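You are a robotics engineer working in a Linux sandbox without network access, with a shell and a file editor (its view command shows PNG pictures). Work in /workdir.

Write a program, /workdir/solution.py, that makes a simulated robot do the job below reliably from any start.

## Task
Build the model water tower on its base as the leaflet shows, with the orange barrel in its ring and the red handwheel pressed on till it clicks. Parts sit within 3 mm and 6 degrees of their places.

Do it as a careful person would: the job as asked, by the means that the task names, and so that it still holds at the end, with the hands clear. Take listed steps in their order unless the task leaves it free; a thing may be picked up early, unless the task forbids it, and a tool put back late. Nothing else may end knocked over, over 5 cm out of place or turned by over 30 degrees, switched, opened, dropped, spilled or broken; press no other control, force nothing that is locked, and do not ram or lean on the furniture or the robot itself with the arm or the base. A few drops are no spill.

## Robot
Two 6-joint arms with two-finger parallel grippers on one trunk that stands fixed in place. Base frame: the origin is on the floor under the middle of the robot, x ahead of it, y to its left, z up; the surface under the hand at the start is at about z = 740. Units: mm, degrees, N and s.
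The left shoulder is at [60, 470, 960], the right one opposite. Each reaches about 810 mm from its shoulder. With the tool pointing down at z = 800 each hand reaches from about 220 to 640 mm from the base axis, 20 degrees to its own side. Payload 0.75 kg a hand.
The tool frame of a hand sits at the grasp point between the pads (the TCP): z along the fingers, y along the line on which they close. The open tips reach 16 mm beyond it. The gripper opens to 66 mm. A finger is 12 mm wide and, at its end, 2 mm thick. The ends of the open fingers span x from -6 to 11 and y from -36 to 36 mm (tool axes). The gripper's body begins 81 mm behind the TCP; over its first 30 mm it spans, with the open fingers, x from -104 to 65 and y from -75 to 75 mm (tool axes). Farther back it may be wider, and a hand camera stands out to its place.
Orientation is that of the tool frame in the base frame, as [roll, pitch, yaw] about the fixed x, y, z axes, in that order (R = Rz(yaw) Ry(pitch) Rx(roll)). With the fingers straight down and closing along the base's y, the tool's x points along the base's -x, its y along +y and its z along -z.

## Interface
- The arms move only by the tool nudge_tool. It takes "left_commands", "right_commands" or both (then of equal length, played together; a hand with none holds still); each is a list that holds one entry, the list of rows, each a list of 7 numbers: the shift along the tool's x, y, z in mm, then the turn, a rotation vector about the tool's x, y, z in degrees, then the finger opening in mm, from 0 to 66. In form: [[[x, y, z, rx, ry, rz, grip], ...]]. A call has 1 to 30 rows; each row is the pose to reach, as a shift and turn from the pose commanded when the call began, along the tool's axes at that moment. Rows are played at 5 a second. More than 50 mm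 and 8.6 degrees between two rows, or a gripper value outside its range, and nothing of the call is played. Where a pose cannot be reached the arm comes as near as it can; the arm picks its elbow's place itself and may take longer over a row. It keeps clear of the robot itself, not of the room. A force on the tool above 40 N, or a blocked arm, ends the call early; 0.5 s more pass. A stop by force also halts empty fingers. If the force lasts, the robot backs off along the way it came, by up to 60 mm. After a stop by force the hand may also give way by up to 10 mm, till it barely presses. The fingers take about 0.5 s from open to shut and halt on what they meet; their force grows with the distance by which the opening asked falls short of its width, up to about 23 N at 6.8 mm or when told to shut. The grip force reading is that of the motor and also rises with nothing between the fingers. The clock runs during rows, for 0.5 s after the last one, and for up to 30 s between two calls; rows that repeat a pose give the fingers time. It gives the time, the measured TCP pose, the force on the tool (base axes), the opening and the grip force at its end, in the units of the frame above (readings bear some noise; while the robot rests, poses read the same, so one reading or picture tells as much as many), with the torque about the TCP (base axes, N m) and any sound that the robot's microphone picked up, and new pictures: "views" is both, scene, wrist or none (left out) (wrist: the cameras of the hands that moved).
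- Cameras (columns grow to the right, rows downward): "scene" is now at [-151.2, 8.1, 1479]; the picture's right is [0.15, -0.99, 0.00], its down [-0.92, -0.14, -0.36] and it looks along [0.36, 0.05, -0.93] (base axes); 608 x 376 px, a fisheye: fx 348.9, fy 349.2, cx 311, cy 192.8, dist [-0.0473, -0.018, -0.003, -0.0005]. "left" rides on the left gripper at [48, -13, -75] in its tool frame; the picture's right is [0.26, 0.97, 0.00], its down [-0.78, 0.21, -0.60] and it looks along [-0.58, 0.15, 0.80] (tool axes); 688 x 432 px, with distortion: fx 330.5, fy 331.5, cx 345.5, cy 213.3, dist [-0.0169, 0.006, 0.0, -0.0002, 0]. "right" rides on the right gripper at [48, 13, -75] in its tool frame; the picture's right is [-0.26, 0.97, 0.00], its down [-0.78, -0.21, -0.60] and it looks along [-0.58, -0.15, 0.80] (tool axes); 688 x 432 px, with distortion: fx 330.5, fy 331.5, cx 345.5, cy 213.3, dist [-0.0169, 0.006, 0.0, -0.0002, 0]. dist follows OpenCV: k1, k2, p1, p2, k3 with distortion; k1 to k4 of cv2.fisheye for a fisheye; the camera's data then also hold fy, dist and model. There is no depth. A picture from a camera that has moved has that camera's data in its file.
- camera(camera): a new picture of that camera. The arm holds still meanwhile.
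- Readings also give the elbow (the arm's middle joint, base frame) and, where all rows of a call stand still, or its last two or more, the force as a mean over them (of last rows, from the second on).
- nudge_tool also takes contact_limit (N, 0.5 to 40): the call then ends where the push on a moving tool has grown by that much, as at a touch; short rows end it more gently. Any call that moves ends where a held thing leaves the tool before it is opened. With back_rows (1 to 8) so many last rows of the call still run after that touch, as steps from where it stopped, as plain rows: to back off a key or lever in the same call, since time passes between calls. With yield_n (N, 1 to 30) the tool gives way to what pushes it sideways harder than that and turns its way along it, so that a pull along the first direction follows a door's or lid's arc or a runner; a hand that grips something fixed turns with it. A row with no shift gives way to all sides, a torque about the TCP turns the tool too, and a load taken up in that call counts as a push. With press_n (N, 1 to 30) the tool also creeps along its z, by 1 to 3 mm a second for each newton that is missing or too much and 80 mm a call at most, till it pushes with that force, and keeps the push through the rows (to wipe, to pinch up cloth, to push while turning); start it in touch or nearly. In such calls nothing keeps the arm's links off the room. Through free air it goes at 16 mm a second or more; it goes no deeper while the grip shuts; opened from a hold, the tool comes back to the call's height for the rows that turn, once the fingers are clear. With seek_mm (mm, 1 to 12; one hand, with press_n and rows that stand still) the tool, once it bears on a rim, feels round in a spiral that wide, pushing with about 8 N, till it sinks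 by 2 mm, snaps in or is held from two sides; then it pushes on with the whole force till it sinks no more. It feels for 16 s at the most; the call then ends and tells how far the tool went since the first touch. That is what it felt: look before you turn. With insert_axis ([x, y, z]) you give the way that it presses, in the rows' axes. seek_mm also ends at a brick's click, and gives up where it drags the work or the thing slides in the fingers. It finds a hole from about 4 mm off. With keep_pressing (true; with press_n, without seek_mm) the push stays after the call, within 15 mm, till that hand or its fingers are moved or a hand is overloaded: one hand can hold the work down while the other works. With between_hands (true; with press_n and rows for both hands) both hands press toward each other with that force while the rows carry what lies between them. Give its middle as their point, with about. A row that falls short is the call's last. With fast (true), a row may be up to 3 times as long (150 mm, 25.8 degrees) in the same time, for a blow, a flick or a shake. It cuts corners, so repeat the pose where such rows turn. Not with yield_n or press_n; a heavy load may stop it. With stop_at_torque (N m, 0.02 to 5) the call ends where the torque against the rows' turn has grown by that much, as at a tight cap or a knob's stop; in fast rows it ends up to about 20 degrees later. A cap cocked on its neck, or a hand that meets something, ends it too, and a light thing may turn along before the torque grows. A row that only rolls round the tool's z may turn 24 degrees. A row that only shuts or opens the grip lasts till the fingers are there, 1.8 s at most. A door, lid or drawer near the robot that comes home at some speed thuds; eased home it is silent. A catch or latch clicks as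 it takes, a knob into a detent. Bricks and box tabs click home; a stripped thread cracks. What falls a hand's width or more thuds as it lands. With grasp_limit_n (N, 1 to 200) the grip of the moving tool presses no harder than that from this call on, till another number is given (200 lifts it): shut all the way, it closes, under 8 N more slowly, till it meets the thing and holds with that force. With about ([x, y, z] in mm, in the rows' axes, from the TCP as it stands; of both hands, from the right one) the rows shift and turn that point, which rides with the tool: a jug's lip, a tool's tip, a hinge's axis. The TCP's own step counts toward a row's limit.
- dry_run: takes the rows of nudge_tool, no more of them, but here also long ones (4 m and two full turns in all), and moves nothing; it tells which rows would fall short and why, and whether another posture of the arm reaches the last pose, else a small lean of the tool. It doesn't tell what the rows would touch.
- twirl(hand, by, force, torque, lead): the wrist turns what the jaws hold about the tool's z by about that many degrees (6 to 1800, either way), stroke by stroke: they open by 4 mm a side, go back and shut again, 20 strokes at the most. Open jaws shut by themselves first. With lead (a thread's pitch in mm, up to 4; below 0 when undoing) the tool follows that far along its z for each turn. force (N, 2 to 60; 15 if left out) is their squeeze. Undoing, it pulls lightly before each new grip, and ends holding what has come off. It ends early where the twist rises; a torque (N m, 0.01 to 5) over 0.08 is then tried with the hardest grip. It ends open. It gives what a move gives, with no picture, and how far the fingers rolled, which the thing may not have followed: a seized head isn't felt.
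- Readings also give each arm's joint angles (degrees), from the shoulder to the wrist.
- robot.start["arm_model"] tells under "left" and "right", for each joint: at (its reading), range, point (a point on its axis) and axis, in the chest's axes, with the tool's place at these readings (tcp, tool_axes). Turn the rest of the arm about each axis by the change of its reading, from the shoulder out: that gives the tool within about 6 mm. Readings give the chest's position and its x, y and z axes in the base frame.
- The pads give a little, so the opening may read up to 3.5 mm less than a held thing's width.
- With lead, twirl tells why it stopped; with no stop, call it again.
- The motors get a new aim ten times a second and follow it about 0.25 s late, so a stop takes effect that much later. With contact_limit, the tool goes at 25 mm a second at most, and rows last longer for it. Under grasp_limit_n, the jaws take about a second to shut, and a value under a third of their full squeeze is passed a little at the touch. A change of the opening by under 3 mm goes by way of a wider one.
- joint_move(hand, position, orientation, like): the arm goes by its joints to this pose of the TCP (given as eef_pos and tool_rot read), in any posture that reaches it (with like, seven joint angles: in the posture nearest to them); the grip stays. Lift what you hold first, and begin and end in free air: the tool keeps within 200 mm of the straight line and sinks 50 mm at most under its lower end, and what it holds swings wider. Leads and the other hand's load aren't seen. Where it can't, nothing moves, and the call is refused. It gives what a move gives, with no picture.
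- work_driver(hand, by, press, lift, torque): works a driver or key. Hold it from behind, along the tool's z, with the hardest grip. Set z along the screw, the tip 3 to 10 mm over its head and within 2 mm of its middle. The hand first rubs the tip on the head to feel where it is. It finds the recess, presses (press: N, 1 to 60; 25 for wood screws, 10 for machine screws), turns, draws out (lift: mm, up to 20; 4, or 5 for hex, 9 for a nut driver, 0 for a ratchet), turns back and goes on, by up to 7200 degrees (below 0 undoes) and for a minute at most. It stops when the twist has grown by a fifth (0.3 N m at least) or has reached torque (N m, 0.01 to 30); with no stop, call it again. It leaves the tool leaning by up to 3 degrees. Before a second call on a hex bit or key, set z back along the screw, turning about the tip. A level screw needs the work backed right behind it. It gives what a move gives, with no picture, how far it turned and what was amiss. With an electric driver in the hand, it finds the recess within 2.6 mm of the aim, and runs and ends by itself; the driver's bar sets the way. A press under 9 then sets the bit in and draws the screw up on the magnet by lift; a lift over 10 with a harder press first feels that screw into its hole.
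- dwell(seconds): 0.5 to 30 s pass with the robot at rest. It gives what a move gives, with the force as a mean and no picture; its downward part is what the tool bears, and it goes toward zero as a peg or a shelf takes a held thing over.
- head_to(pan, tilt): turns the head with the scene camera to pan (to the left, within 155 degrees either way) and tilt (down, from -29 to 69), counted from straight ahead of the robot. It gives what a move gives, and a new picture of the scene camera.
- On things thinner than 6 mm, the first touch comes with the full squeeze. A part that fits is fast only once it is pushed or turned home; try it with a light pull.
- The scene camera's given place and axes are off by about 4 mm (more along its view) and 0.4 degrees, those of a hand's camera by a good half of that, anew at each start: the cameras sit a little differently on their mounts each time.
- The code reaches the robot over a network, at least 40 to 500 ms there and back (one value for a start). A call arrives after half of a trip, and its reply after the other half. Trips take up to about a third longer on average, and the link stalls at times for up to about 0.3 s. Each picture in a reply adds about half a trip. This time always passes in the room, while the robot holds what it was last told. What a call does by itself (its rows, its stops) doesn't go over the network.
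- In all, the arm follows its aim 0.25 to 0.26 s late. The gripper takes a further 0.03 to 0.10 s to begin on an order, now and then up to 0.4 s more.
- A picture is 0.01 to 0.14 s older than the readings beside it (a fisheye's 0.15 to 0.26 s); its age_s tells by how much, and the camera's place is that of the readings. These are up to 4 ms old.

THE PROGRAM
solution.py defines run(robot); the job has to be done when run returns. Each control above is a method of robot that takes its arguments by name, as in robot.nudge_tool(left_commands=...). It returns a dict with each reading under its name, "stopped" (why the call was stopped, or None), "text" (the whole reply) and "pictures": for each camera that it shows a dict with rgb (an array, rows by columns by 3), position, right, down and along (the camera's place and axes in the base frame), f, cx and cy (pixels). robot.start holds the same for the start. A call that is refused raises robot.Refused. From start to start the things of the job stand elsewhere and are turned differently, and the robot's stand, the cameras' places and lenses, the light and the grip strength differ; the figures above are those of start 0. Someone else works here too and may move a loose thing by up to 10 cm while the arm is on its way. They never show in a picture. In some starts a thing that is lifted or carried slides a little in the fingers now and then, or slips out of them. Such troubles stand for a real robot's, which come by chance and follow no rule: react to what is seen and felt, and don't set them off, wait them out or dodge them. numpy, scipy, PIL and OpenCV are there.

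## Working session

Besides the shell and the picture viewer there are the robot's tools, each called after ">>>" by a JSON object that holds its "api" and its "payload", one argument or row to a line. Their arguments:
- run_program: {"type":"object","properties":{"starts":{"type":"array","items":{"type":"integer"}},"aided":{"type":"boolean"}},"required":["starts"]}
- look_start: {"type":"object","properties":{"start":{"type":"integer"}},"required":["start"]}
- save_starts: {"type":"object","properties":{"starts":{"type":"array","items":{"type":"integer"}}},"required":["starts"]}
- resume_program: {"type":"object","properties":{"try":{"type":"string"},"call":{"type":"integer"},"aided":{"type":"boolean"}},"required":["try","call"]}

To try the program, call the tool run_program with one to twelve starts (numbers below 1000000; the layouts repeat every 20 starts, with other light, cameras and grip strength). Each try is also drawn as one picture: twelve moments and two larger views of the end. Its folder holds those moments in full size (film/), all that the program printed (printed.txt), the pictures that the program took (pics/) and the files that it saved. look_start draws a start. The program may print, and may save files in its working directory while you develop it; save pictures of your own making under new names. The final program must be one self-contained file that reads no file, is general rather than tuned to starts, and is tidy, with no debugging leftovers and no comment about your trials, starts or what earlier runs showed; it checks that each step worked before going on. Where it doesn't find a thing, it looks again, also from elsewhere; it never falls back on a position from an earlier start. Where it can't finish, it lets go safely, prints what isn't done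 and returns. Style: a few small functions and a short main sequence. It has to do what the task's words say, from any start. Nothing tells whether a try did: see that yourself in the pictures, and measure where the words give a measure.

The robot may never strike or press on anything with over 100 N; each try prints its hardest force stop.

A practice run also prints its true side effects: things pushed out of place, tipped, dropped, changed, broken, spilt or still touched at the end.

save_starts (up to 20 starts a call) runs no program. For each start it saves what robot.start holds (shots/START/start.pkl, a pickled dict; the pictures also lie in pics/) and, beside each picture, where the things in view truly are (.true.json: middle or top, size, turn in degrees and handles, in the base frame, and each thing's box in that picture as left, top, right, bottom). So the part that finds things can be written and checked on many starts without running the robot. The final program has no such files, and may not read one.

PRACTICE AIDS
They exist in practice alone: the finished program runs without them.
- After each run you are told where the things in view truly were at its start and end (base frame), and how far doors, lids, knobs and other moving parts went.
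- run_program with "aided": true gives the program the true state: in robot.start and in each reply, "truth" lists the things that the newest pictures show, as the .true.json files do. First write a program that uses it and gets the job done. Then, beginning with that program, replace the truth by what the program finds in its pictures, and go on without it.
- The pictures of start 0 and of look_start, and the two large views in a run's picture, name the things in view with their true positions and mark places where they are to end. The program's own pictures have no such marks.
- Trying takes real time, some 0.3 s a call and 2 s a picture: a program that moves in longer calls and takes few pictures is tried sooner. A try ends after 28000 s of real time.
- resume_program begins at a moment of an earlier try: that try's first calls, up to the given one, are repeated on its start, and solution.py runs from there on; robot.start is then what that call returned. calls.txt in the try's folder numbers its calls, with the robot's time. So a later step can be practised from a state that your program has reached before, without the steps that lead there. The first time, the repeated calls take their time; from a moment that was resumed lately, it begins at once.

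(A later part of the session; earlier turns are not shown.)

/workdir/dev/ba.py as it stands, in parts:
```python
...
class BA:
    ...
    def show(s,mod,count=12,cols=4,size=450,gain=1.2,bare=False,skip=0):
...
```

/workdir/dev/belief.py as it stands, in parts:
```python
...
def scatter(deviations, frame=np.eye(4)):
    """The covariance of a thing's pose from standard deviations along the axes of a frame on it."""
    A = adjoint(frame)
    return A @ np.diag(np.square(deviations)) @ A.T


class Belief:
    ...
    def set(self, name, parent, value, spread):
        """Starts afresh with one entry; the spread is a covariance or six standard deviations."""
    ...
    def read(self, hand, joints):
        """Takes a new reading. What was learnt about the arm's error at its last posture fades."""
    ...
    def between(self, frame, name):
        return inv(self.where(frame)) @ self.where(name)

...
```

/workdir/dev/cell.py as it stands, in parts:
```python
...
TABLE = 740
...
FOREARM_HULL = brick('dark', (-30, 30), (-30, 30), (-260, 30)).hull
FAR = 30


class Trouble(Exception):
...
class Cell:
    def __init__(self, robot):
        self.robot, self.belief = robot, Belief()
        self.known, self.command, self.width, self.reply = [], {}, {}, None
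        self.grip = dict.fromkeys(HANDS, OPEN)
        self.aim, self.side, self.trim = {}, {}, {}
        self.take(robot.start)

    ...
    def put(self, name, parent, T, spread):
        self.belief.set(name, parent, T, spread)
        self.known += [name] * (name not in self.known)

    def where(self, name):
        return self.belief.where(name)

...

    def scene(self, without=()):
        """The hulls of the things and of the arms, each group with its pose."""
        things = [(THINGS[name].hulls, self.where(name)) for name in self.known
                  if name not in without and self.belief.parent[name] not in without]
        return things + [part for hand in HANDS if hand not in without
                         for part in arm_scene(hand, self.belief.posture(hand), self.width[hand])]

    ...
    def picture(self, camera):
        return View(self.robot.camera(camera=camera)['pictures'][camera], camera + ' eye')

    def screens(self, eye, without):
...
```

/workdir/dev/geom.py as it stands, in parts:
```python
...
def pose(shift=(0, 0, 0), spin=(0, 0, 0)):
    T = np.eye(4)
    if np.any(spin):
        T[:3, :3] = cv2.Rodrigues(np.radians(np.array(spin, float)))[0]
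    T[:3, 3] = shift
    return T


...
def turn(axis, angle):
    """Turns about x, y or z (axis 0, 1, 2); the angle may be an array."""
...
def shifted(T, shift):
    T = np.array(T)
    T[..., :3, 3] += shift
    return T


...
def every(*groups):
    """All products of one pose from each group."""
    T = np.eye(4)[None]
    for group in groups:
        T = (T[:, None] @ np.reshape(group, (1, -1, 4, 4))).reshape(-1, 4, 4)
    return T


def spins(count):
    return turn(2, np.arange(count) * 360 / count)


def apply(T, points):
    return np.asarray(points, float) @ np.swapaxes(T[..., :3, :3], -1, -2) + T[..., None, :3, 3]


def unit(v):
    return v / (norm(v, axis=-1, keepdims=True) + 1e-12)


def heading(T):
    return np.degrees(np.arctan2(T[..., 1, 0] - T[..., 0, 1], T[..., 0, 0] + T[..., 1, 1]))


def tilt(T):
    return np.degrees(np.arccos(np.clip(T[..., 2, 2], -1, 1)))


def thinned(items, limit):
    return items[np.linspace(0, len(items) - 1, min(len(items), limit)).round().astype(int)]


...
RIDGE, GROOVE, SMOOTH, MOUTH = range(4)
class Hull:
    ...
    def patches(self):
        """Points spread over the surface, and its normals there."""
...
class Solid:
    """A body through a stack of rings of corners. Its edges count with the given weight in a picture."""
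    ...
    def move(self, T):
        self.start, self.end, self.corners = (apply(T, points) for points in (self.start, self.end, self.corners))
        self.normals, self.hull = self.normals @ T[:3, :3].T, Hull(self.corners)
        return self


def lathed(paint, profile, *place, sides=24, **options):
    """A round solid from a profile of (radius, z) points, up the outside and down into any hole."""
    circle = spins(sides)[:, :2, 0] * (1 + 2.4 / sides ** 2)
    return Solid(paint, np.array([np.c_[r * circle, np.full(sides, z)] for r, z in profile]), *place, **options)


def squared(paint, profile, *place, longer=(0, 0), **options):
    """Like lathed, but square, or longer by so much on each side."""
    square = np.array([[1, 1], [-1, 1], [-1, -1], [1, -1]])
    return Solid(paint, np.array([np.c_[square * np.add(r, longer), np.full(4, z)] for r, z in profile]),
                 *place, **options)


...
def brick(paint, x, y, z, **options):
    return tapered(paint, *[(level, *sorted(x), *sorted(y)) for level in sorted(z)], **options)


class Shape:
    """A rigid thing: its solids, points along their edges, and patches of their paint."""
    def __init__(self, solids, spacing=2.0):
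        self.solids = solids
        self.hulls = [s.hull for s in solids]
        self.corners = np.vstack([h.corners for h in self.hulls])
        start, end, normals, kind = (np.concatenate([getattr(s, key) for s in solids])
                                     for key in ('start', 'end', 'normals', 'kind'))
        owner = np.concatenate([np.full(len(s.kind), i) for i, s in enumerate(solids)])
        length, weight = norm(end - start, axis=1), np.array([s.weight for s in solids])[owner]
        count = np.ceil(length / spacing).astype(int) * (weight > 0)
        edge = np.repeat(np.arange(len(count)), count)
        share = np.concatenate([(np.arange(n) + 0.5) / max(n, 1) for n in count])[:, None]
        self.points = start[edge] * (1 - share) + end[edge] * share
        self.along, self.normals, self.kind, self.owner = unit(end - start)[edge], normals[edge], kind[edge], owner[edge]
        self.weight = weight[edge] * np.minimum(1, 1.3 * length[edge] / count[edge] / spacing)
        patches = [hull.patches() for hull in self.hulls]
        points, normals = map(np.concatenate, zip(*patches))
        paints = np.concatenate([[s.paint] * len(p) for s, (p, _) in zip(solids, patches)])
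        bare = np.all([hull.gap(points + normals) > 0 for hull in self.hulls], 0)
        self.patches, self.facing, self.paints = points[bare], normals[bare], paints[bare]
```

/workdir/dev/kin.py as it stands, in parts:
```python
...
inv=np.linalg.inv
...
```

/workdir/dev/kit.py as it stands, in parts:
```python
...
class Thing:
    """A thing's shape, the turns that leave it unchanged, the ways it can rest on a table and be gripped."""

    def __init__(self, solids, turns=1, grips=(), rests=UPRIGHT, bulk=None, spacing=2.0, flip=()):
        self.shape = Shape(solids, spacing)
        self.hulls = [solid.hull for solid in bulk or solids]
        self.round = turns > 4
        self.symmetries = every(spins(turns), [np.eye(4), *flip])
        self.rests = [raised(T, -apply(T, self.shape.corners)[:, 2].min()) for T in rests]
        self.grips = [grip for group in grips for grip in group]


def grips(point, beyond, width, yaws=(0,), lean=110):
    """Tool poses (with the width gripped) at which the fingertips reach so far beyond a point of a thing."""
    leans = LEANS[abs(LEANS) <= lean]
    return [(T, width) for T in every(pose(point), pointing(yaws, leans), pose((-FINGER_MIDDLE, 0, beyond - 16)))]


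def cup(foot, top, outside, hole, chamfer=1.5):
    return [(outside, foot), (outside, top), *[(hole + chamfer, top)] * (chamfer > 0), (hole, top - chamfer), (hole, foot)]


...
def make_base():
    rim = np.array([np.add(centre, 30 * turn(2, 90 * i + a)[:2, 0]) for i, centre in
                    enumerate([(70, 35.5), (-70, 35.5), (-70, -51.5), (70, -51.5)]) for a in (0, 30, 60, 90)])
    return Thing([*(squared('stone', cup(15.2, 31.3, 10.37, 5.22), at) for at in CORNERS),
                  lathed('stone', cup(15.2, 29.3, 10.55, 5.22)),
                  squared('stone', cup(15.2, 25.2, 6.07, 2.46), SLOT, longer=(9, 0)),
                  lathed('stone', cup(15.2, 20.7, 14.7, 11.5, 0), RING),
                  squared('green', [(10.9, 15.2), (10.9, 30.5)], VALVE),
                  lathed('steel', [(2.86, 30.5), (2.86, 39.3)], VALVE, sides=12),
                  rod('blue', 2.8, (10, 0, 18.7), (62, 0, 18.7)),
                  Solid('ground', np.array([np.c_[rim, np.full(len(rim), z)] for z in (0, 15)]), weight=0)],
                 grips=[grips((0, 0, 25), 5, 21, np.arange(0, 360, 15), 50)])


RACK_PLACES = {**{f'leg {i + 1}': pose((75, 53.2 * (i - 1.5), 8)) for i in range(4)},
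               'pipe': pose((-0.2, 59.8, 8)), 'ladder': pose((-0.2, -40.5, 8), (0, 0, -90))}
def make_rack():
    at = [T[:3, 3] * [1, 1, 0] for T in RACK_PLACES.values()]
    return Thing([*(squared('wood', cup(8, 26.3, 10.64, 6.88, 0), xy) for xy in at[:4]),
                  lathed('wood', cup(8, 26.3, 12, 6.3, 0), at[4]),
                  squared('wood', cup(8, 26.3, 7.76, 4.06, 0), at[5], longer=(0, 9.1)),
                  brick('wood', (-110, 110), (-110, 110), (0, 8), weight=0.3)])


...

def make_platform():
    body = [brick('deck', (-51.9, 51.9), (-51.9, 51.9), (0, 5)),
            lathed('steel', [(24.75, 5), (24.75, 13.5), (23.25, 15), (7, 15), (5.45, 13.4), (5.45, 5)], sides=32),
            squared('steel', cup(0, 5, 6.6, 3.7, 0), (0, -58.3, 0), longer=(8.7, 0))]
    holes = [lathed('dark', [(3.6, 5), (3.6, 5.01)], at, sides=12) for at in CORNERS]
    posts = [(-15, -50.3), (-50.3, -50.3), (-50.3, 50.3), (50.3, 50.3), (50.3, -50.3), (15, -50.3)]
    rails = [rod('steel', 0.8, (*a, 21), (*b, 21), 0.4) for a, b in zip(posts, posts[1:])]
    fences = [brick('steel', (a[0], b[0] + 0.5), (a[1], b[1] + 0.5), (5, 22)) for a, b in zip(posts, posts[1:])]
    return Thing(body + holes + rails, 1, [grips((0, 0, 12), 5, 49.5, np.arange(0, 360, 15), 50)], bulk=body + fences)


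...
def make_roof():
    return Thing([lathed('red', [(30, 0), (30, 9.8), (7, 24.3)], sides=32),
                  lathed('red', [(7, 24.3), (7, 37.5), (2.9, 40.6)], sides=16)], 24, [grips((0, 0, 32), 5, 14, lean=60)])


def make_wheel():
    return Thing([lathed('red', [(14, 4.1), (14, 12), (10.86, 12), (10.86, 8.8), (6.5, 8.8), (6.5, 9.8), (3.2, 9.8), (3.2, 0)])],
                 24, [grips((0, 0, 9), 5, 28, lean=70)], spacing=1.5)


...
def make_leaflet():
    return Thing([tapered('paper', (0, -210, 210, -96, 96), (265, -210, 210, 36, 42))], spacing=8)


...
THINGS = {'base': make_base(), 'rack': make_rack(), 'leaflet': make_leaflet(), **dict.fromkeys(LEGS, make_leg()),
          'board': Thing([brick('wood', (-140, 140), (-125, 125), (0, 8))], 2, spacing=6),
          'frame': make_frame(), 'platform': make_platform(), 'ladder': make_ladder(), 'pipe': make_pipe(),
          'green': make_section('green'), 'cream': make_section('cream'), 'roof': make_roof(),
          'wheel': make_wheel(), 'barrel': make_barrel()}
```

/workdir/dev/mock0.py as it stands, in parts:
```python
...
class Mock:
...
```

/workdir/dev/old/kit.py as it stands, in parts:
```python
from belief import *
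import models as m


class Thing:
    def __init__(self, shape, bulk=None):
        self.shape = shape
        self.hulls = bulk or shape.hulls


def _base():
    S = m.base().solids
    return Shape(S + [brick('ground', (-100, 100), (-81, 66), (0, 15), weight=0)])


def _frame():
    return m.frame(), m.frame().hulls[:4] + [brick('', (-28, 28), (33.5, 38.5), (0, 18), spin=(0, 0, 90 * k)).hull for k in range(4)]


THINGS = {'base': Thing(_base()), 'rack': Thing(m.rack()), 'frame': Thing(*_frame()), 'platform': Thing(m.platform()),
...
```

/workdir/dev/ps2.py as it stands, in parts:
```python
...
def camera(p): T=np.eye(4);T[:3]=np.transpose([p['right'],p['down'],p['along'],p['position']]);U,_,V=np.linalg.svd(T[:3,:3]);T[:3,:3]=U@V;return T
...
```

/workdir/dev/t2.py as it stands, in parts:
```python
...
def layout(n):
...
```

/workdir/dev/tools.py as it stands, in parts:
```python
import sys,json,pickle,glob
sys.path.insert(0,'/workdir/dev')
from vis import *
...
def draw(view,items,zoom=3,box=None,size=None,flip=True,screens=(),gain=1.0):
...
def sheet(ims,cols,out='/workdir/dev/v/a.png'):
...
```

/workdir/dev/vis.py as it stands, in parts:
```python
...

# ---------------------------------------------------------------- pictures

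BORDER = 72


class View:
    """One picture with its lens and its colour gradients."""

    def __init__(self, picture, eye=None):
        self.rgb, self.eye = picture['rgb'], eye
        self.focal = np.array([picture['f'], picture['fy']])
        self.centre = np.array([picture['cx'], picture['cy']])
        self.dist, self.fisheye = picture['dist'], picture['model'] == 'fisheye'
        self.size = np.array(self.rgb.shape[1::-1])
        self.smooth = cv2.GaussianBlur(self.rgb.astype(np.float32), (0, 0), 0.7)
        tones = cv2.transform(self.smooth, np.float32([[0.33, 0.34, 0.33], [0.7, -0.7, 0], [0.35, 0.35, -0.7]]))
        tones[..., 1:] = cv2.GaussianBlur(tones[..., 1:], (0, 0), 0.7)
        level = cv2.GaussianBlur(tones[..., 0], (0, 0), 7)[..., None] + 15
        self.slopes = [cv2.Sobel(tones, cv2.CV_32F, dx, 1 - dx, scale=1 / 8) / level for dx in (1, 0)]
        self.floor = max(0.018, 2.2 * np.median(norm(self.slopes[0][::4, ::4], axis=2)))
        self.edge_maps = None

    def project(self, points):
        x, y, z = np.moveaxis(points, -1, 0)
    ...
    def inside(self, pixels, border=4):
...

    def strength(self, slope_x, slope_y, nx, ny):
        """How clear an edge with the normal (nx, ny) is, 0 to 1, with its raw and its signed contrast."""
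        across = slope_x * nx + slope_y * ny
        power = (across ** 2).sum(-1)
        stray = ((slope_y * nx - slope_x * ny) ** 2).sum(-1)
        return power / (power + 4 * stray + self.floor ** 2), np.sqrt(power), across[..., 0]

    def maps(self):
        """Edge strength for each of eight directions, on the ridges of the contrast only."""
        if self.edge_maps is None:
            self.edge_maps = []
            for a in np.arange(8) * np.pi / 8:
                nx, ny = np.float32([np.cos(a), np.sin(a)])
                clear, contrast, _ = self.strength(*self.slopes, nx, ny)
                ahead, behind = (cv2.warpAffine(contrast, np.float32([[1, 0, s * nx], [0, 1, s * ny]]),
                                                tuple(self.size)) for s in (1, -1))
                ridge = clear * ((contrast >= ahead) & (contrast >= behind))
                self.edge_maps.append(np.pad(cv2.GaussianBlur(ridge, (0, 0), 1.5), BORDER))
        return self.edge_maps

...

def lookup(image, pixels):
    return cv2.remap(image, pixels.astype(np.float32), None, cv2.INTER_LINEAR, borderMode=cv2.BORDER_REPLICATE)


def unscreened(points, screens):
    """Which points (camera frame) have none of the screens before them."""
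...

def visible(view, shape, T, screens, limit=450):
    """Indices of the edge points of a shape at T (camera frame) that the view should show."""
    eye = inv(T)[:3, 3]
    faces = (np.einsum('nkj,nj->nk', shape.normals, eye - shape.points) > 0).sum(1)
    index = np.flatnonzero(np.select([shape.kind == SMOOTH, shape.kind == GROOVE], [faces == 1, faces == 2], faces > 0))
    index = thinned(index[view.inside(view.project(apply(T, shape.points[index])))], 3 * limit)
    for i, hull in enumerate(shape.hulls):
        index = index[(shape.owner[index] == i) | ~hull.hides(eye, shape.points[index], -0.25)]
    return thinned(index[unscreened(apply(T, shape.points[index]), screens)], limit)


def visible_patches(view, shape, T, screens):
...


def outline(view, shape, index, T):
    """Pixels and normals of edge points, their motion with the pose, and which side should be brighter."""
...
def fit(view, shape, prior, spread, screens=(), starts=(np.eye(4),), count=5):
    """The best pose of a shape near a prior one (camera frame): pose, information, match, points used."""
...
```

```bash
cd /workdir/dev; python3 - <<'EOF'
s=open('vis.py').read()
s=s.replace('''BORDER = 72
''','''BORDER = 72
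# The logarithms of red / green, blue / green and brightness, against the table's:
# a paint's pale end, its deep end, and its scatter in hue and in brightness.
PAINTS = {'table': ((0, 0, 0.1), (0.02, -0.04, -0.25), 0.035, 0.15),
          'wood': ((0.11, -0.16, 0.15), (0.2, -0.45, -0.3), 0.04, 0.2),
          'paper': ((0.02, 0, 0.35), (0.06, -0.1, 0.1), 0.05, 0.15),
          'ground': ((0.1, -0.27, -0.25), (0.2, -0.65, -0.65), 0.07, 0.2),
          'stone': ((0.04, -0.06, -0.1), (0.2, -0.55, -1.3), 0.05, 0.3),
          'steel': ((0.02, 0.04, -0.25), (0.1, -0.12, -1.3), 0.06, 0.25),
          'deck': ((0.17, -0.25, -0.65), (0.3, -0.6, -1.2), 0.06, 0.2),
          'cream': ((0.08, -0.14, 0), (0.25, -0.5, -0.7), 0.06, 0.25),
          'green': ((-0.1, -0.4, -0.8), (-0.3, -1.0, -1.4), 0.18, 0.3),
          'blue': ((-0.05, 0.03, -0.6), (-0.7, 0.5, -1.2), 0.12, 0.35),
          'yellow': ((0.17, -0.55, -0.2), (0.33, -2.3, -0.6), 0.12, 0.3),
          'rust': ((0.35, -0.35, -0.7), (0.75, -1.6, -1.3), 0.14, 0.3),
          'orange': ((0.5, -0.7, -0.35), (0.8, -2.0, -0.7), 0.16, 0.3),
          'brick': ((0.85, -0.45, -0.7), (1.3, -0.9, -0.8), 0.2, 0.3),
          'red': ((0.6, -0.1, -0.45), (1.8, -0.5, -1.1), 0.18, 0.4),
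          'dark': ((0.2, -0.3, -0.9), (0.3, -0.4, -2.5), 0.3, 0.4)}
''')
s=s.replace('''        self.edge_maps = None

''','''        logs = np.log(self.smooth + 4)
        self.colours = np.dstack([logs[..., 0] - logs[..., 1], logs[..., 2] - logs[..., 1], np.log(tones[..., 0] + 4)])
        self.white, self.edge_maps, self.paint_maps = np.float32([0.03, -0.07, 5.0]), None, {}

''',1)
s=s.replace('''    def strength(''','''    def balance(self, points):
        """Takes the commonest greyish colour at these points (camera frame) for the table's."""
        pixels = self.project(points)
        x, y = pixels[self.inside(pixels)].astype(int).T
        colours = self.colours[y, x][self.colours[y, x, 2] > 4.1]
        for width in (0.15, 0.1, 0.06):
            alike = norm((colours - self.white)[:, :2], axis=1) < width
            if alike.sum() > 60:
                self.white = np.median(colours[alike], 0)

    def likeness(self, paint):
        if paint not in self.paint_maps:
            pale, deep, hue, brightness = PAINTS[paint]
            scale = np.float32([hue, hue, brightness])
            away, span = (self.colours - self.white - np.float32(pale)) / scale, np.float32(np.subtract(deep, pale)) / scale
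            away -= np.clip(away @ span / (span @ span), 0, 1)[..., None] * span
            self.paint_maps[paint] = np.exp(-0.5 * (away ** 2).sum(-1))
        return self.paint_maps[paint]

    def shows(self, paint, pixels):
        """How surely the pixels show a paint rather than table or wood, 0 to 1."""
        x, y = np.moveaxis(np.clip(pixels.round().astype(int), 0, self.size - 1), -1, 0)
        like = self.likeness(paint)[y, x]
        return like / (like + 0.1 + sum(self.likeness(other)[y, x] for other in ('table', 'wood') if other != paint))

    def paint_match(self, shape, index, T):
        """How well some patches of a shape at T (one pose or many) show their paints."""
        pixels, paints = self.project(apply(T, shape.patches[index])), shape.paints[index]
        return sum(self.shows(paint, pixels[..., paints == paint, :]).sum(-1) for paint in set(paints)) / max(len(index), 1)

    def strength(''')
open('vis.py','w').write(s)

s=open('kit.py').read()
s=s.replace("lathed('red', [(30, 0)","lathed('brick', [(30, 0)").replace("lathed('red', [(7, 24.3)","lathed('brick', [(7, 24.3)")
s=s.replace("""          'board': Thing([brick('wood', (-140, 140), (-125, 125), (0, 8))], 2, spacing=6),
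""","")
s=s.replace("24, [grips((0, 0, 9), 5, 28, lean=70)], spacing=1.5)","24, [grips((0, 0, 9), 5, 28, lean=70)], turn(1, [0, 22, 45, 180]), spacing=1.5)")
s=s.replace("bulk=None, spacing=2.0, flip=()):\n        self.shape = Shape(solids, spacing)","bulk=None, spacing=2.0, flip=(), lean=7):\n        self.shape, self.lean = Shape(solids, spacing), lean")
s=s.replace("np.arange(0, 360, 15), 50)])\n\n\nRACK","np.arange(0, 360, 15), 50)], lean=0.4)\n\n\nRACK").replace("(0, 8), weight=0.3)])","(0, 8), weight=0.3)], lean=0.4)").replace("spacing=8)","spacing=8, lean=0.4)")
open('kit.py','w').write(s)

s=open('cell.py').read()
s=s.replace('''        return View(self.robot.camera(camera=camera)['pictures'][camera], camera + ' eye')
''','''        return self.view(camera, self.robot.camera(camera=camera)['pictures'][camera])

    def view(self, camera, picture):
        view = View(picture, camera + ' eye')
        if camera not in HANDS:
            axes = Rotation.from_matrix(np.transpose([picture[key] for key in ('right', 'down', 'along')]))
            self.belief.set(view.eye, None, pose(picture['position'], axes.as_rotvec(True)), [4, 4, 6, 0.4, 0.4, 0.4])
        view.white = self.whites.get(camera, view.white)
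        view.balance(apply(inv(self.where(view.eye)), BENCH[::3, ::3].reshape(-1, 3)))
        self.whites[camera] = view.white
        return view
''').replace("self.aim, self.side, self.trim = {}, {}, {}","self.aim, self.side, self.trim, self.whites = {}, {}, {}, {}")
s=s.replace("FAR = 30\n","FAR = 30\nBENCH = np.stack(np.meshgrid(np.arange(215, 800, 4.0), np.arange(-660, 520, 4.0), TABLE, indexing='ij'), -1)[:, :, 0]\n")
s=s.replace('''    def scene(self''','''    def family(self, name):
        """A thing and all that it carries."""
        return [name] + [member for other in self.known if self.belief.parent[other] == name for member in self.family(other)]

    def scene(self''')
open('cell.py','w').write(s)
EOF
cat > find.py <<'EOF'
from cell import *


# ---------------------------------------------------------------- finding loose things

def whole_shape(cell, name):
    """The shape of a thing with all that it carries."""
    family = cell.family(name) if name in cell.known else [name]
    if len(family) == 1:
        return THINGS[name].shape
    return Shape([copy(solid).move(cell.belief.between(name, member))
                  for member in family for solid in THINGS[member].shape.solids], 3)


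def rough_spread(name, T, shift):
    """The covariance of a pose that is known only roughly; the thing rests on the table or on something flat."""
    thing = THINGS[name]
    level = inv(T) @ pose(apply(T, thing.shape.patches).mean(0))
    spread = scatter([shift, shift, min(thing.lean + 1, 5), thing.lean, thing.lean, min(10, 500 / thing.shape.radius)], level)
    keep = np.diag([1, 1, 1, 1, 1, 0.01 if thing.round else 1])
    return keep @ spread @ keep + 0.01 * np.eye(6)


def blobs(view, eye, shape, screens, count):
    """Places on the table where a thing's paints stand out."""
    points = apply(inv(eye), BENCH + [0, 0, np.median(shape.patches[:, 2]) + 3])
    pixels = view.project(points)
    paints, shares = np.unique(shape.paints, return_counts=True)
    image = sum(view.shows(paint, pixels) * share for paint, share in zip(paints, shares / shares.sum())) * view.inside(pixels)
    marked = image > 0.1
    image[marked] *= unscreened(points[marked], screens)
    size = shape.radius / 4
    image = np.float32(cv2.GaussianBlur(image, (0, 0), 0.4 * size) - cv2.GaussianBlur(image, (0, 0), 1.2 * size))
    tops = (image == cv2.dilate(image, np.ones((2 * int(size) + 1,) * 2))) & (image > 0.015)
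    return BENCH[tops][np.argsort(-image[tops])[:count]]


def best_painted(view, eye, thing, shape, rest, place, screens):
    """The poses round a place, one for each heading, at which a thing's paints show best."""
    level = thing.round and tilt(rest) % 180 < 1
    turns = spins(1 if level else 24)[:None if tilt(rest) > 1 else max(1, 24 // thing.turns)]
    offsets = np.array([(x, y, 0) for x, y in product(np.linspace(-0.45, 0.45, 9) * shape.radius, repeat=2)])
    found = []
    for T in every(turns, rest):
        T = shifted(T, place - apply(T, shape.patches).mean(0) * [1, 1, 0] + [0, 0, 3 * (thing.lean > 1)])
        seen = inv(eye) @ T
        index = np.flatnonzero((shape.facing @ seen[:3, :3].T * unit(apply(seen, shape.patches))).sum(1) < -0.25)
        poses = shifted(np.tile(T, (len(offsets), 1, 1)), offsets)
        scores = view.paint_match(shape, thinned(index, 300), inv(eye) @ poses)
        found.append((scores.max(), poses[scores > scores.max() - 0.01].mean(0)))
    scores = np.array([score for score, _ in found])
    tops = np.flatnonzero((scores >= np.roll(scores, 1)) & (scores >= np.roll(scores, -1)))
    return [found[i] for i in tops]


def sightings(cell, view, name, places=4):
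    """Where a picture seems to show a loose thing: (score, pose in the base frame), the best first."""
    thing, shape, eye = THINGS[name], whole_shape(cell, name), cell.where(view.eye)
    screens = cell.screens(view.eye, cell.family(name) if name in cell.known else [name])
    found = []
    for place in blobs(view, eye, shape, screens, places):
        trials = [trial for rest in thing.rests for trial in best_painted(view, eye, thing, shape, rest, place, screens)]
        best = 0, None
        for paint, T in sorted(trials, key=lambda trial: -trial[0])[:5]:
            if paint > 0.2:
                T, _, edges, count = fit(view, shape, inv(eye) @ T, rough_spread(name, T, 3 + 0.08 * shape.radius), screens)
                paint = view.paint_match(shape, visible_patches(view, shape, T, screens), T)
                best = max(best, (edges * paint * (count >= 30), eye @ T, edges, paint), key=lambda b: b[0])
        found += [best] * int(best[0] > 0)
    return sorted(found, key=lambda f: -f[0])
EOF
python3 - <<'EOF'
s=open('/workdir/dev/geom.py').read()
s=s.replace("        self.patches, self.facing, self.paints = points[bare], normals[bare], paints[bare]\n","        self.patches, self.facing, self.paints = points[bare], normals[bare], paints[bare]\n        self.radius = np.ptp(self.corners, axis=0).max() / 2\n")
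open('/workdir/dev/geom.py','w').write(s)
s=open('/workdir/dev/kit.py').read()
s=s.replace("self.round = turns > 4","self.turns, self.round = turns, turns > 4")
open('/workdir/dev/kit.py','w').write(s)
EOF
cat > tf1.py <<'EOF'
# scene-camera detection against the truth
import sys,pickle,time,glob
sys.path.insert(0,'/workdir/dev')
from find import *
import t2,mock0
from tools import loadpic,draw,sheet
cv2.setNumThreads(1);np.set_printoptions(precision=1,suppress=True,linewidth=220)
ORDER=['leaflet','base','rack','platform','frame','green','roof','cream','wheel','barrel'];ims=[]
for arg in sys.argv[1:]:
    if arg.isdigit(): n=int(arg);c=Cell(mock0.Mock(n));p=c.robot.start['pictures']['scene']
    else:
        n=int(arg.split('start')[1]);c=Cell(mock0.Mock(n%20));p=[p for p in map(loadpic,sorted(glob.glob(f'/workdir/runs/{arg}/pics/*scene.png'))) if -.8<p['along'][2]<-.68 and abs(p['along'][1])<.1][0]
    v=c.view('scene',p);P=t2.layout(n%20);out=[];t=time.time()
    c.put('rack',None,pose((0,0,0)),[1]*6)
    for k,T in RACK_PLACES.items(): c.put(k,'rack',T,[1]*6)
    for name in ORDER:
        f=sightings(c,v,name);s=name[:3]+':'
        if f and f[0][0]>.08: c.put(name,None,f[0][1],[1]*6)
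        if name not in P: out.append(s+'?');continue
        mid=THINGS[name].shape.patches.mean(0,keepdims=True);per=360/THINGS[name].turns
        err=[norm((apply(x[1],mid)-apply(P[name],mid))[0,:2]) for x in f];good=[i for i,e in enumerate(err) if e<(25 if name!='leaflet' else 60)]
        if good:
            i=good[0];yaw=(heading(f[i][1])-heading(P[name])+per/2)%per-per/2
            s+='!'*i+f'{f[i][2]*100:.0f}x{f[i][3]*100:.0f}'+(f' e{err[i]:.0f}' if err[i]>12 else '')+(f' y{yaw:.0f}' if abs(yaw)>7 and not THINGS[name].round else '')
        else: s+='MISS' if v.inside(v.project(apply(inv(c.where(v.eye))@P[name],mid)),12)[0] else 'out'
        bad=[x for x,e in zip(f,err) if e>=(25 if name!='leaflet' else 60)]
        out.append(s+(f'({bad[0][2]*100:.0f}x{bad[0][3]*100:.0f})' if bad and bad[0][0]>.08 else ''))
    print(arg[-7:],*out,f'{time.time()-t:.0f}s')
    ims.append(draw(v,[(THINGS[k].shape,inv(c.where(v.eye))@c.where(k)) for k in c.known],box=[90,40,540,310],zoom=1.8,flip=False))
sheet(ims[:4],2)
EOF
OMP_NUM_THREADS=1 python3 tf1.py 010_start{3,9,13} 007_start{0,1,6,12,15}
```

```text
_start3 lea:MISS(29x64) bas:42x65 rac:43x73 pla:47x74 e20(26x35) fra:MISS(13x82) gre:50x69 e13(34x28) roo:48x82 e21(42x65) cre:MISS(35x59) whe:!33x72 e19(41x58) bar:57x64(50x69) 9s
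_start9 lea:MISS(27x74) bas:39x63(17x47) rac:38x75 e15 pla:46x71(17x62) fra:MISS(22x79) gre:49x65(33x37) roo:48x81(32x31) cre:MISS(49x46) whe:55x86(39x60) bar:69x88 e16(43x42) 9s
start13 lea:MISS(38x72) bas:46x65 rac:41x72 pla:46x70 e20 y180(17x55) fra:MISS(36x55) gre:!50x68(49x73) roo:51x84(46x75) cre:MISS(45x39) whe:53x88(31x67) bar:!!71x39(51x77) 8s
_start0 lea:62x64 e24(31x43) bas:41x63 rac:44x69 pla:MISS(46x70) fra:38x64 e16(22x46) gre:52x66(26x36) roo:49x81(37x71) cre:MISS(22x56) whe:38x86(30x68) bar:? 9s
_start1 lea:MISS(58x66) bas:40x65 e13(19x44) rac:44x66 pla:45x70(23x54) fra:MISS(28x60) gre:MISS(33x56) roo:45x81 cre:MISS(26x48) whe:38x88 e13(22x48) bar:70x51 10s
_start6 lea:MISS(44x72) bas:46x60 rac:42x71 e15(18x46) pla:51x65 e20(21x47) fra:36x65(17x72) gre:!!31x39(47x72) roo:52x75(32x64) cre:MISS(39x63) whe:37x86(44x56) bar:62x65(41x75) 9s
start12 lea:MISS(33x67) bas:37x67 rac:42x66 pla:45x65 e16(20x58) fra:MISS gre:54x69(27x50) roo:49x81(33x30) cre:MISS(39x49) whe:40x78(57x30) bar:69x86(43x45) 10s
start15 lea:MISS(49x71) bas:41x62 rac:41x70 pla:42x66 y179(26x53) fra:MISS gre:MISS(36x67) roo:48x81(27x31) cre:MISS(33x57) whe:44x82(38x65) bar:50x78(46x45) 10s
```

View /workdir/dev/v/a.png

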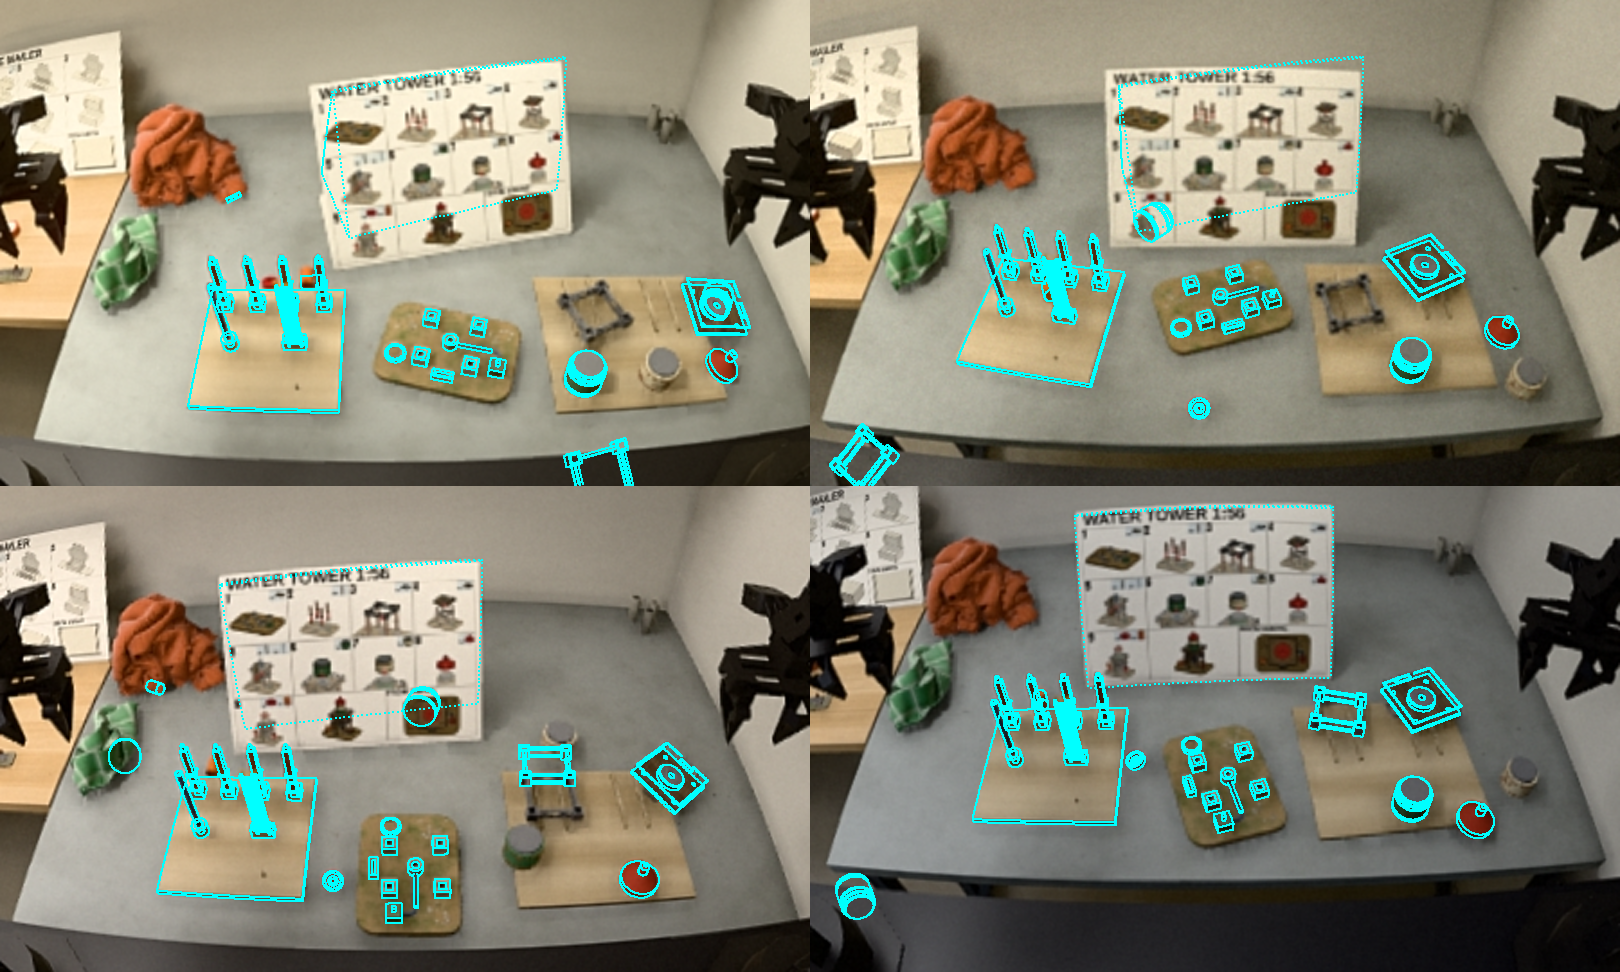

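```bash
cd /workdir/dev; python3 - <<'EOF'
s=open('vis.py').read()
a=s.index('    def shows(');b=s.index('    def strength(')
s=s[:a]+'''    def shows(self, paint):
        """How surely each pixel shows a paint rather than table or wood, 0 to 1."""
        if paint not in self.maps:
            like = self.likeness(paint)
            self.maps[paint] = np.pad(like / (like + 0.1 + sum(self.likeness(other) for other in {'table', 'wood'} - {paint})), BORDER)
        return self.maps[paint]

'''+s[b:]
a=s.index('    def likeness(');b=s.index('    def shows(')
s=s[:a]+'''    def likeness(self, paint):
        pale, deep, hue, brightness = PAINTS[paint]
        scale = np.float32([hue, hue, brightness])
        away, span = (self.colours - self.white - np.float32(pale)) / scale, np.float32(np.subtract(deep, pale)) / scale
        away -= np.clip(away @ span / (span @ span), 0, 1)[..., None] * span
        return np.exp(-0.5 * np.einsum('...i,...i', away, away))

'''+s[b:]
a=s.index('    def maps(');b=s.index('def lookup')
s=s[:a]+'''    def edges(self, direction):
        """Edge strength for one of eight directions, on the ridges of the contrast only."""
        if direction not in self.maps:
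            nx, ny = np.float32(turn(2, 22.5 * direction)[:2, 0])
            clear, contrast, _ = self.strength(*self.slopes, nx, ny)
            ahead, behind = (cv2.warpAffine(contrast, np.float32([[1, 0, s * nx], [0, 1, s * ny]]), tuple(self.size))
                             for s in (1, -1))
            ridge = clear * ((contrast >= ahead) & (contrast >= behind))
            self.maps[direction] = np.pad(cv2.GaussianBlur(ridge, (0, 0), 1.5), BORDER)
        return self.maps[direction]

    def swept(self, maps, pixels, reach):
        """The mean of the maps, each at its pixel, for shifts by every second pixel within the reach."""
        dx, dy = reach
        at = np.clip(pixels.round().astype(int), dx - BORDER, self.size - 1 + BORDER - max(reach)).clip(dy - BORDER) + BORDER
        total = np.zeros((dy + 1, dx + 1), np.float32)
        for image, (x, y) in zip(maps, at):
            total += image[y - dy:y + dy + 1:2, x - dx:x + dx + 1:2]
        return total / max(len(at), 1)

    def edge_score(self, pixels, normal, reach):
        directions = np.round(np.arctan2(normal[:, 1], normal[:, 0]) / np.pi * 8).astype(int) % 8
        return self.swept(map(self.edges, directions), pixels, reach)

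    def paint_score(self, shape, index, T, reach=(0, 0)):
        """How well patches of a shape at T show their paints, while its main paint ends at its outline."""
        pixels = self.project(apply(T, shape.patches[index]))
        corners = self.project(apply(T, shape.corners))
        rays = spins(16)[:, :2, 0]
        rim = corners[(corners @ rays.T).argmax(0)]
        halo = rim + rays * (3 + 0.08 * np.ptp(rim, axis=0).min())
        return (self.swept(map(self.shows, shape.paints[index]), pixels, reach)
                * (1 - 0.7 * self.swept([self.shows(shape.solids[0].paint)] * len(halo), halo, reach)))


'''+s[b:]
s=s.replace("self.white, self.edge_maps, self.paint_maps = np.float32([0.03, -0.07, 5.0]), None, {}","self.white, self.maps = np.float32([0.03, -0.07, 5.0]), {}")
open('vis.py','w').write(s)
s=open('find.py').read()
a=s.index('def blobs')
s=s[:a]+'''def tile_places(view, eye):
    """Places on the table that lie about a tile apart in a picture."""
    places = BENCH.reshape(-1, 3)
    pixels = view.project(apply(inv(eye), places))
    places, tiles = places[view.inside(pixels)], pixels[view.inside(pixels)] / (2 * TILE - 4)
    order = np.argsort(norm(tiles % 1 - 0.5, axis=1))
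    return places[order][np.unique(tiles[order].astype(int), axis=0, return_index=True)[1]]


def resting_poses(thing, shape):
    poses = [every(spins(1 if thing.round else 24)[:max(1, 24 // thing.turns)] if tilt(rest) % 180 < 1 else spins(24), rest)
             for rest in thing.rests]
    return [shifted(T, [0, 0, 5 * (thing.lean > 1)] - apply(T, shape.patches).mean(0) * [1, 1, 0]) for T in np.vstack(poses)]


def matches(view, eye, shape, T):
    """The best shifts along the table of a shape at T, within a tile of the picture: (score, pose)."""
    seen = inv(eye) @ T
    patches = np.flatnonzero((shape.facing @ seen[:3, :3].T * unit(apply(seen, shape.patches))).sum(1) < -0.25)
    paint = view.paint_score(shape, thinned(patches, 60), seen, (TILE, TILE))
    index = facing_edges(shape, seen) if paint.max() > 0.25 else []
    if len(index) < 12:
        return []
    score = paint * view.edge_score(*outline(view, shape, thinned(index, 120), seen)[:2], (TILE, TILE))
    middle, *moves = view.project(apply(inv(eye), apply(T, shape.patches).mean(0) + np.eye(3, k=-1)))
    back = np.linalg.pinv(np.array(moves) - middle)
    rows, columns = np.nonzero(score == cv2.dilate(score, np.ones((5, 5))))
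    return [(score[y, x], shifted(T, [*(2 * np.array([x, y]) - TILE) @ back, 0]))
            for y, x in sorted(zip(rows, columns), key=lambda at: -score[at])[:2]]


def sightings(cell, view, name, count=10):
    """Where a picture seems to show a loose thing: (score, pose in the base frame), the best first."""
    thing, shape, eye = THINGS[name], whole_shape(cell, name), cell.where(view.eye)
    screens = cell.screens(view.eye, cell.family(name) if name in cell.known else [name])
    trials = sorted([match for place, T in product(tile_places(view, eye), resting_poses(thing, shape))
                     for match in matches(view, eye, shape, shifted(T, place))], key=lambda match: -match[0])
    middles = np.reshape([apply(T, shape.patches).mean(0) for _, T in trials], (-1, 3))
    found, tried = [], np.zeros((0, 3))
    for i in np.flatnonzero(unscreened(apply(inv(eye), middles), [(h, T, -1) for h, T, _ in screens])):
        if len(tried) < count and (norm(tried - middles[i], axis=1) < shape.radius).sum() < 4:
            tried, T = np.vstack([tried, middles[i]]), trials[i][1]
            T, _, edges, points = fit(view, shape, inv(eye) @ T, rough_spread(name, T, 3 + 0.06 * shape.radius), screens)
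            paint = view.paint_score(shape, visible_patches(view, shape, T, screens), T).item()
            found.append((edges * paint * min(1, points / 40), eye @ T, edges, paint))
    return sorted(found, key=lambda f: -f[0])
'''
s=s.replace("def whole_shape","TILE = 30\n\n\ndef whole_shape")
open('find.py','w').write(s)
s=open('vis.py').read()
s=s.replace('''def visible(view, shape, T, screens, limit=450):
    """Indices of the edge points of a shape at T (camera frame) that the view should show."""
    eye = inv(T)[:3, 3]
    faces = (np.einsum('nkj,nj->nk', shape.normals, eye - shape.points) > 0).sum(1)
    index = np.flatnonzero(np.select([shape.kind == SMOOTH, shape.kind == GROOVE], [faces == 1, faces == 2], faces > 0))
''','''def facing_edges(shape, T):
    """Indices of the edge points of a shape at T (camera frame) that face the camera."""
    faces = (np.einsum('nkj,nj->nk', shape.normals, inv(T)[:3, 3] - shape.points) > 0).sum(1)
    return np.flatnonzero(np.select([shape.kind == SMOOTH, shape.kind == GROOVE], [faces == 1, faces == 2], faces > 0))


def visible(view, shape, T, screens, limit=450):
    """Those of them that the view should show."""
    eye, index = inv(T)[:3, 3], facing_edges(shape, T)
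''')
open('vis.py','w').write(s)
s=open('kit.py').read()
s=s.replace("""    return Thing([*(squared('stone', cup(15.2, 31.3""","""    return Thing([Solid('ground', np.array([np.c_[rim, np.full(len(rim), z)] for z in (0, 15)]), weight=0),
                  *(squared('stone', cup(15.2, 31.3""").replace("""(62, 0, 18.7)),
                  Solid('ground', np.array([np.c_[rim, np.full(len(rim), z)] for z in (0, 15)]), weight=0)],""","""(62, 0, 18.7))],""")
open('kit.py','w').write(s)
EOF
OMP_NUM_THREADS=1 python3 tf1.py 010_start{3,9,13} 007_start{0,1,6,12,15}
```

```text
_start3 lea:MISS(55x45) bas:42x65(31x50) rac:45x73 pla:47x73 e15(23x39) fra:35x54 e21(28x30) gre:50x63 e14(45x49) roo:48x82 e20(45x59) cre:45x41 e16(31x49) whe:!31x51(58x68) bar:59x65(55x66) 14s
_start9 lea:63x50(40x49) bas:39x63(29x51) rac:39x75 e15 pla:46x71(19x57) fra:33x48(18x48) gre:50x61(43x56) roo:47x80 e13 cre:35x63(38x52) whe:56x89 e13(40x47) bar:70x68 e14 14s
start13 lea:66x49(32x43) bas:46x65 rac:43x72 pla:45x69 e15 y179(23x48) fra:37x46(33x35) gre:50x66(40x57) roo:51x82 cre:MISS(35x58) whe:57x89(45x47) bar:45x70(50x61) 14s
_start0 lea:64x50 e23(36x49) bas:41x64 rac:44x68(26x41) pla:45x70 e20 y-180(30x34) fra:38x58(21x49) gre:53x60(39x56) roo:48x80(37x54) cre:40x66(40x54) whe:49x87(48x48) bar:? 12s
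_start1 lea:MISS(61x53) bas:40x65 e13(33x50) rac:44x64(25x43) pla:45x69(24x54) fra:MISS(29x46) gre:52x65 e12(41x51) roo:45x81(30x58) cre:34x64 e17(34x59) whe:48x82 e17(41x49) bar:69x51(49x53) 12s
_start6 lea:61x44 e51(43x45) bas:46x60(34x46) rac:43x71 e15 pla:52x64 e17(22x47) fra:34x62 e13(24x42) gre:48x61(49x52) roo:51x76(35x51) cre:45x50(49x37) whe:55x87 e13(43x51) bar:62x62(44x56) 12s
start12 lea:MISS(61x49) bas:37x67 rac:43x67 pla:45x65 e17 y91(24x53) fra:31x45(23x42) gre:54x61(38x52) roo:48x80(37x42) cre:42x37(37x40) whe:88x80(30x52) bar:70x83(41x43) 12s
start15 lea:MISS(61x42) bas:41x62 rac:41x70 pla:42x65 y178(26x53) fra:36x43(26x47) gre:47x63(38x60) roo:47x81 cre:!!!!!34x36(38x47) whe:!!!!!47x82(86x76) bar:49x78(34x34) 12s
```

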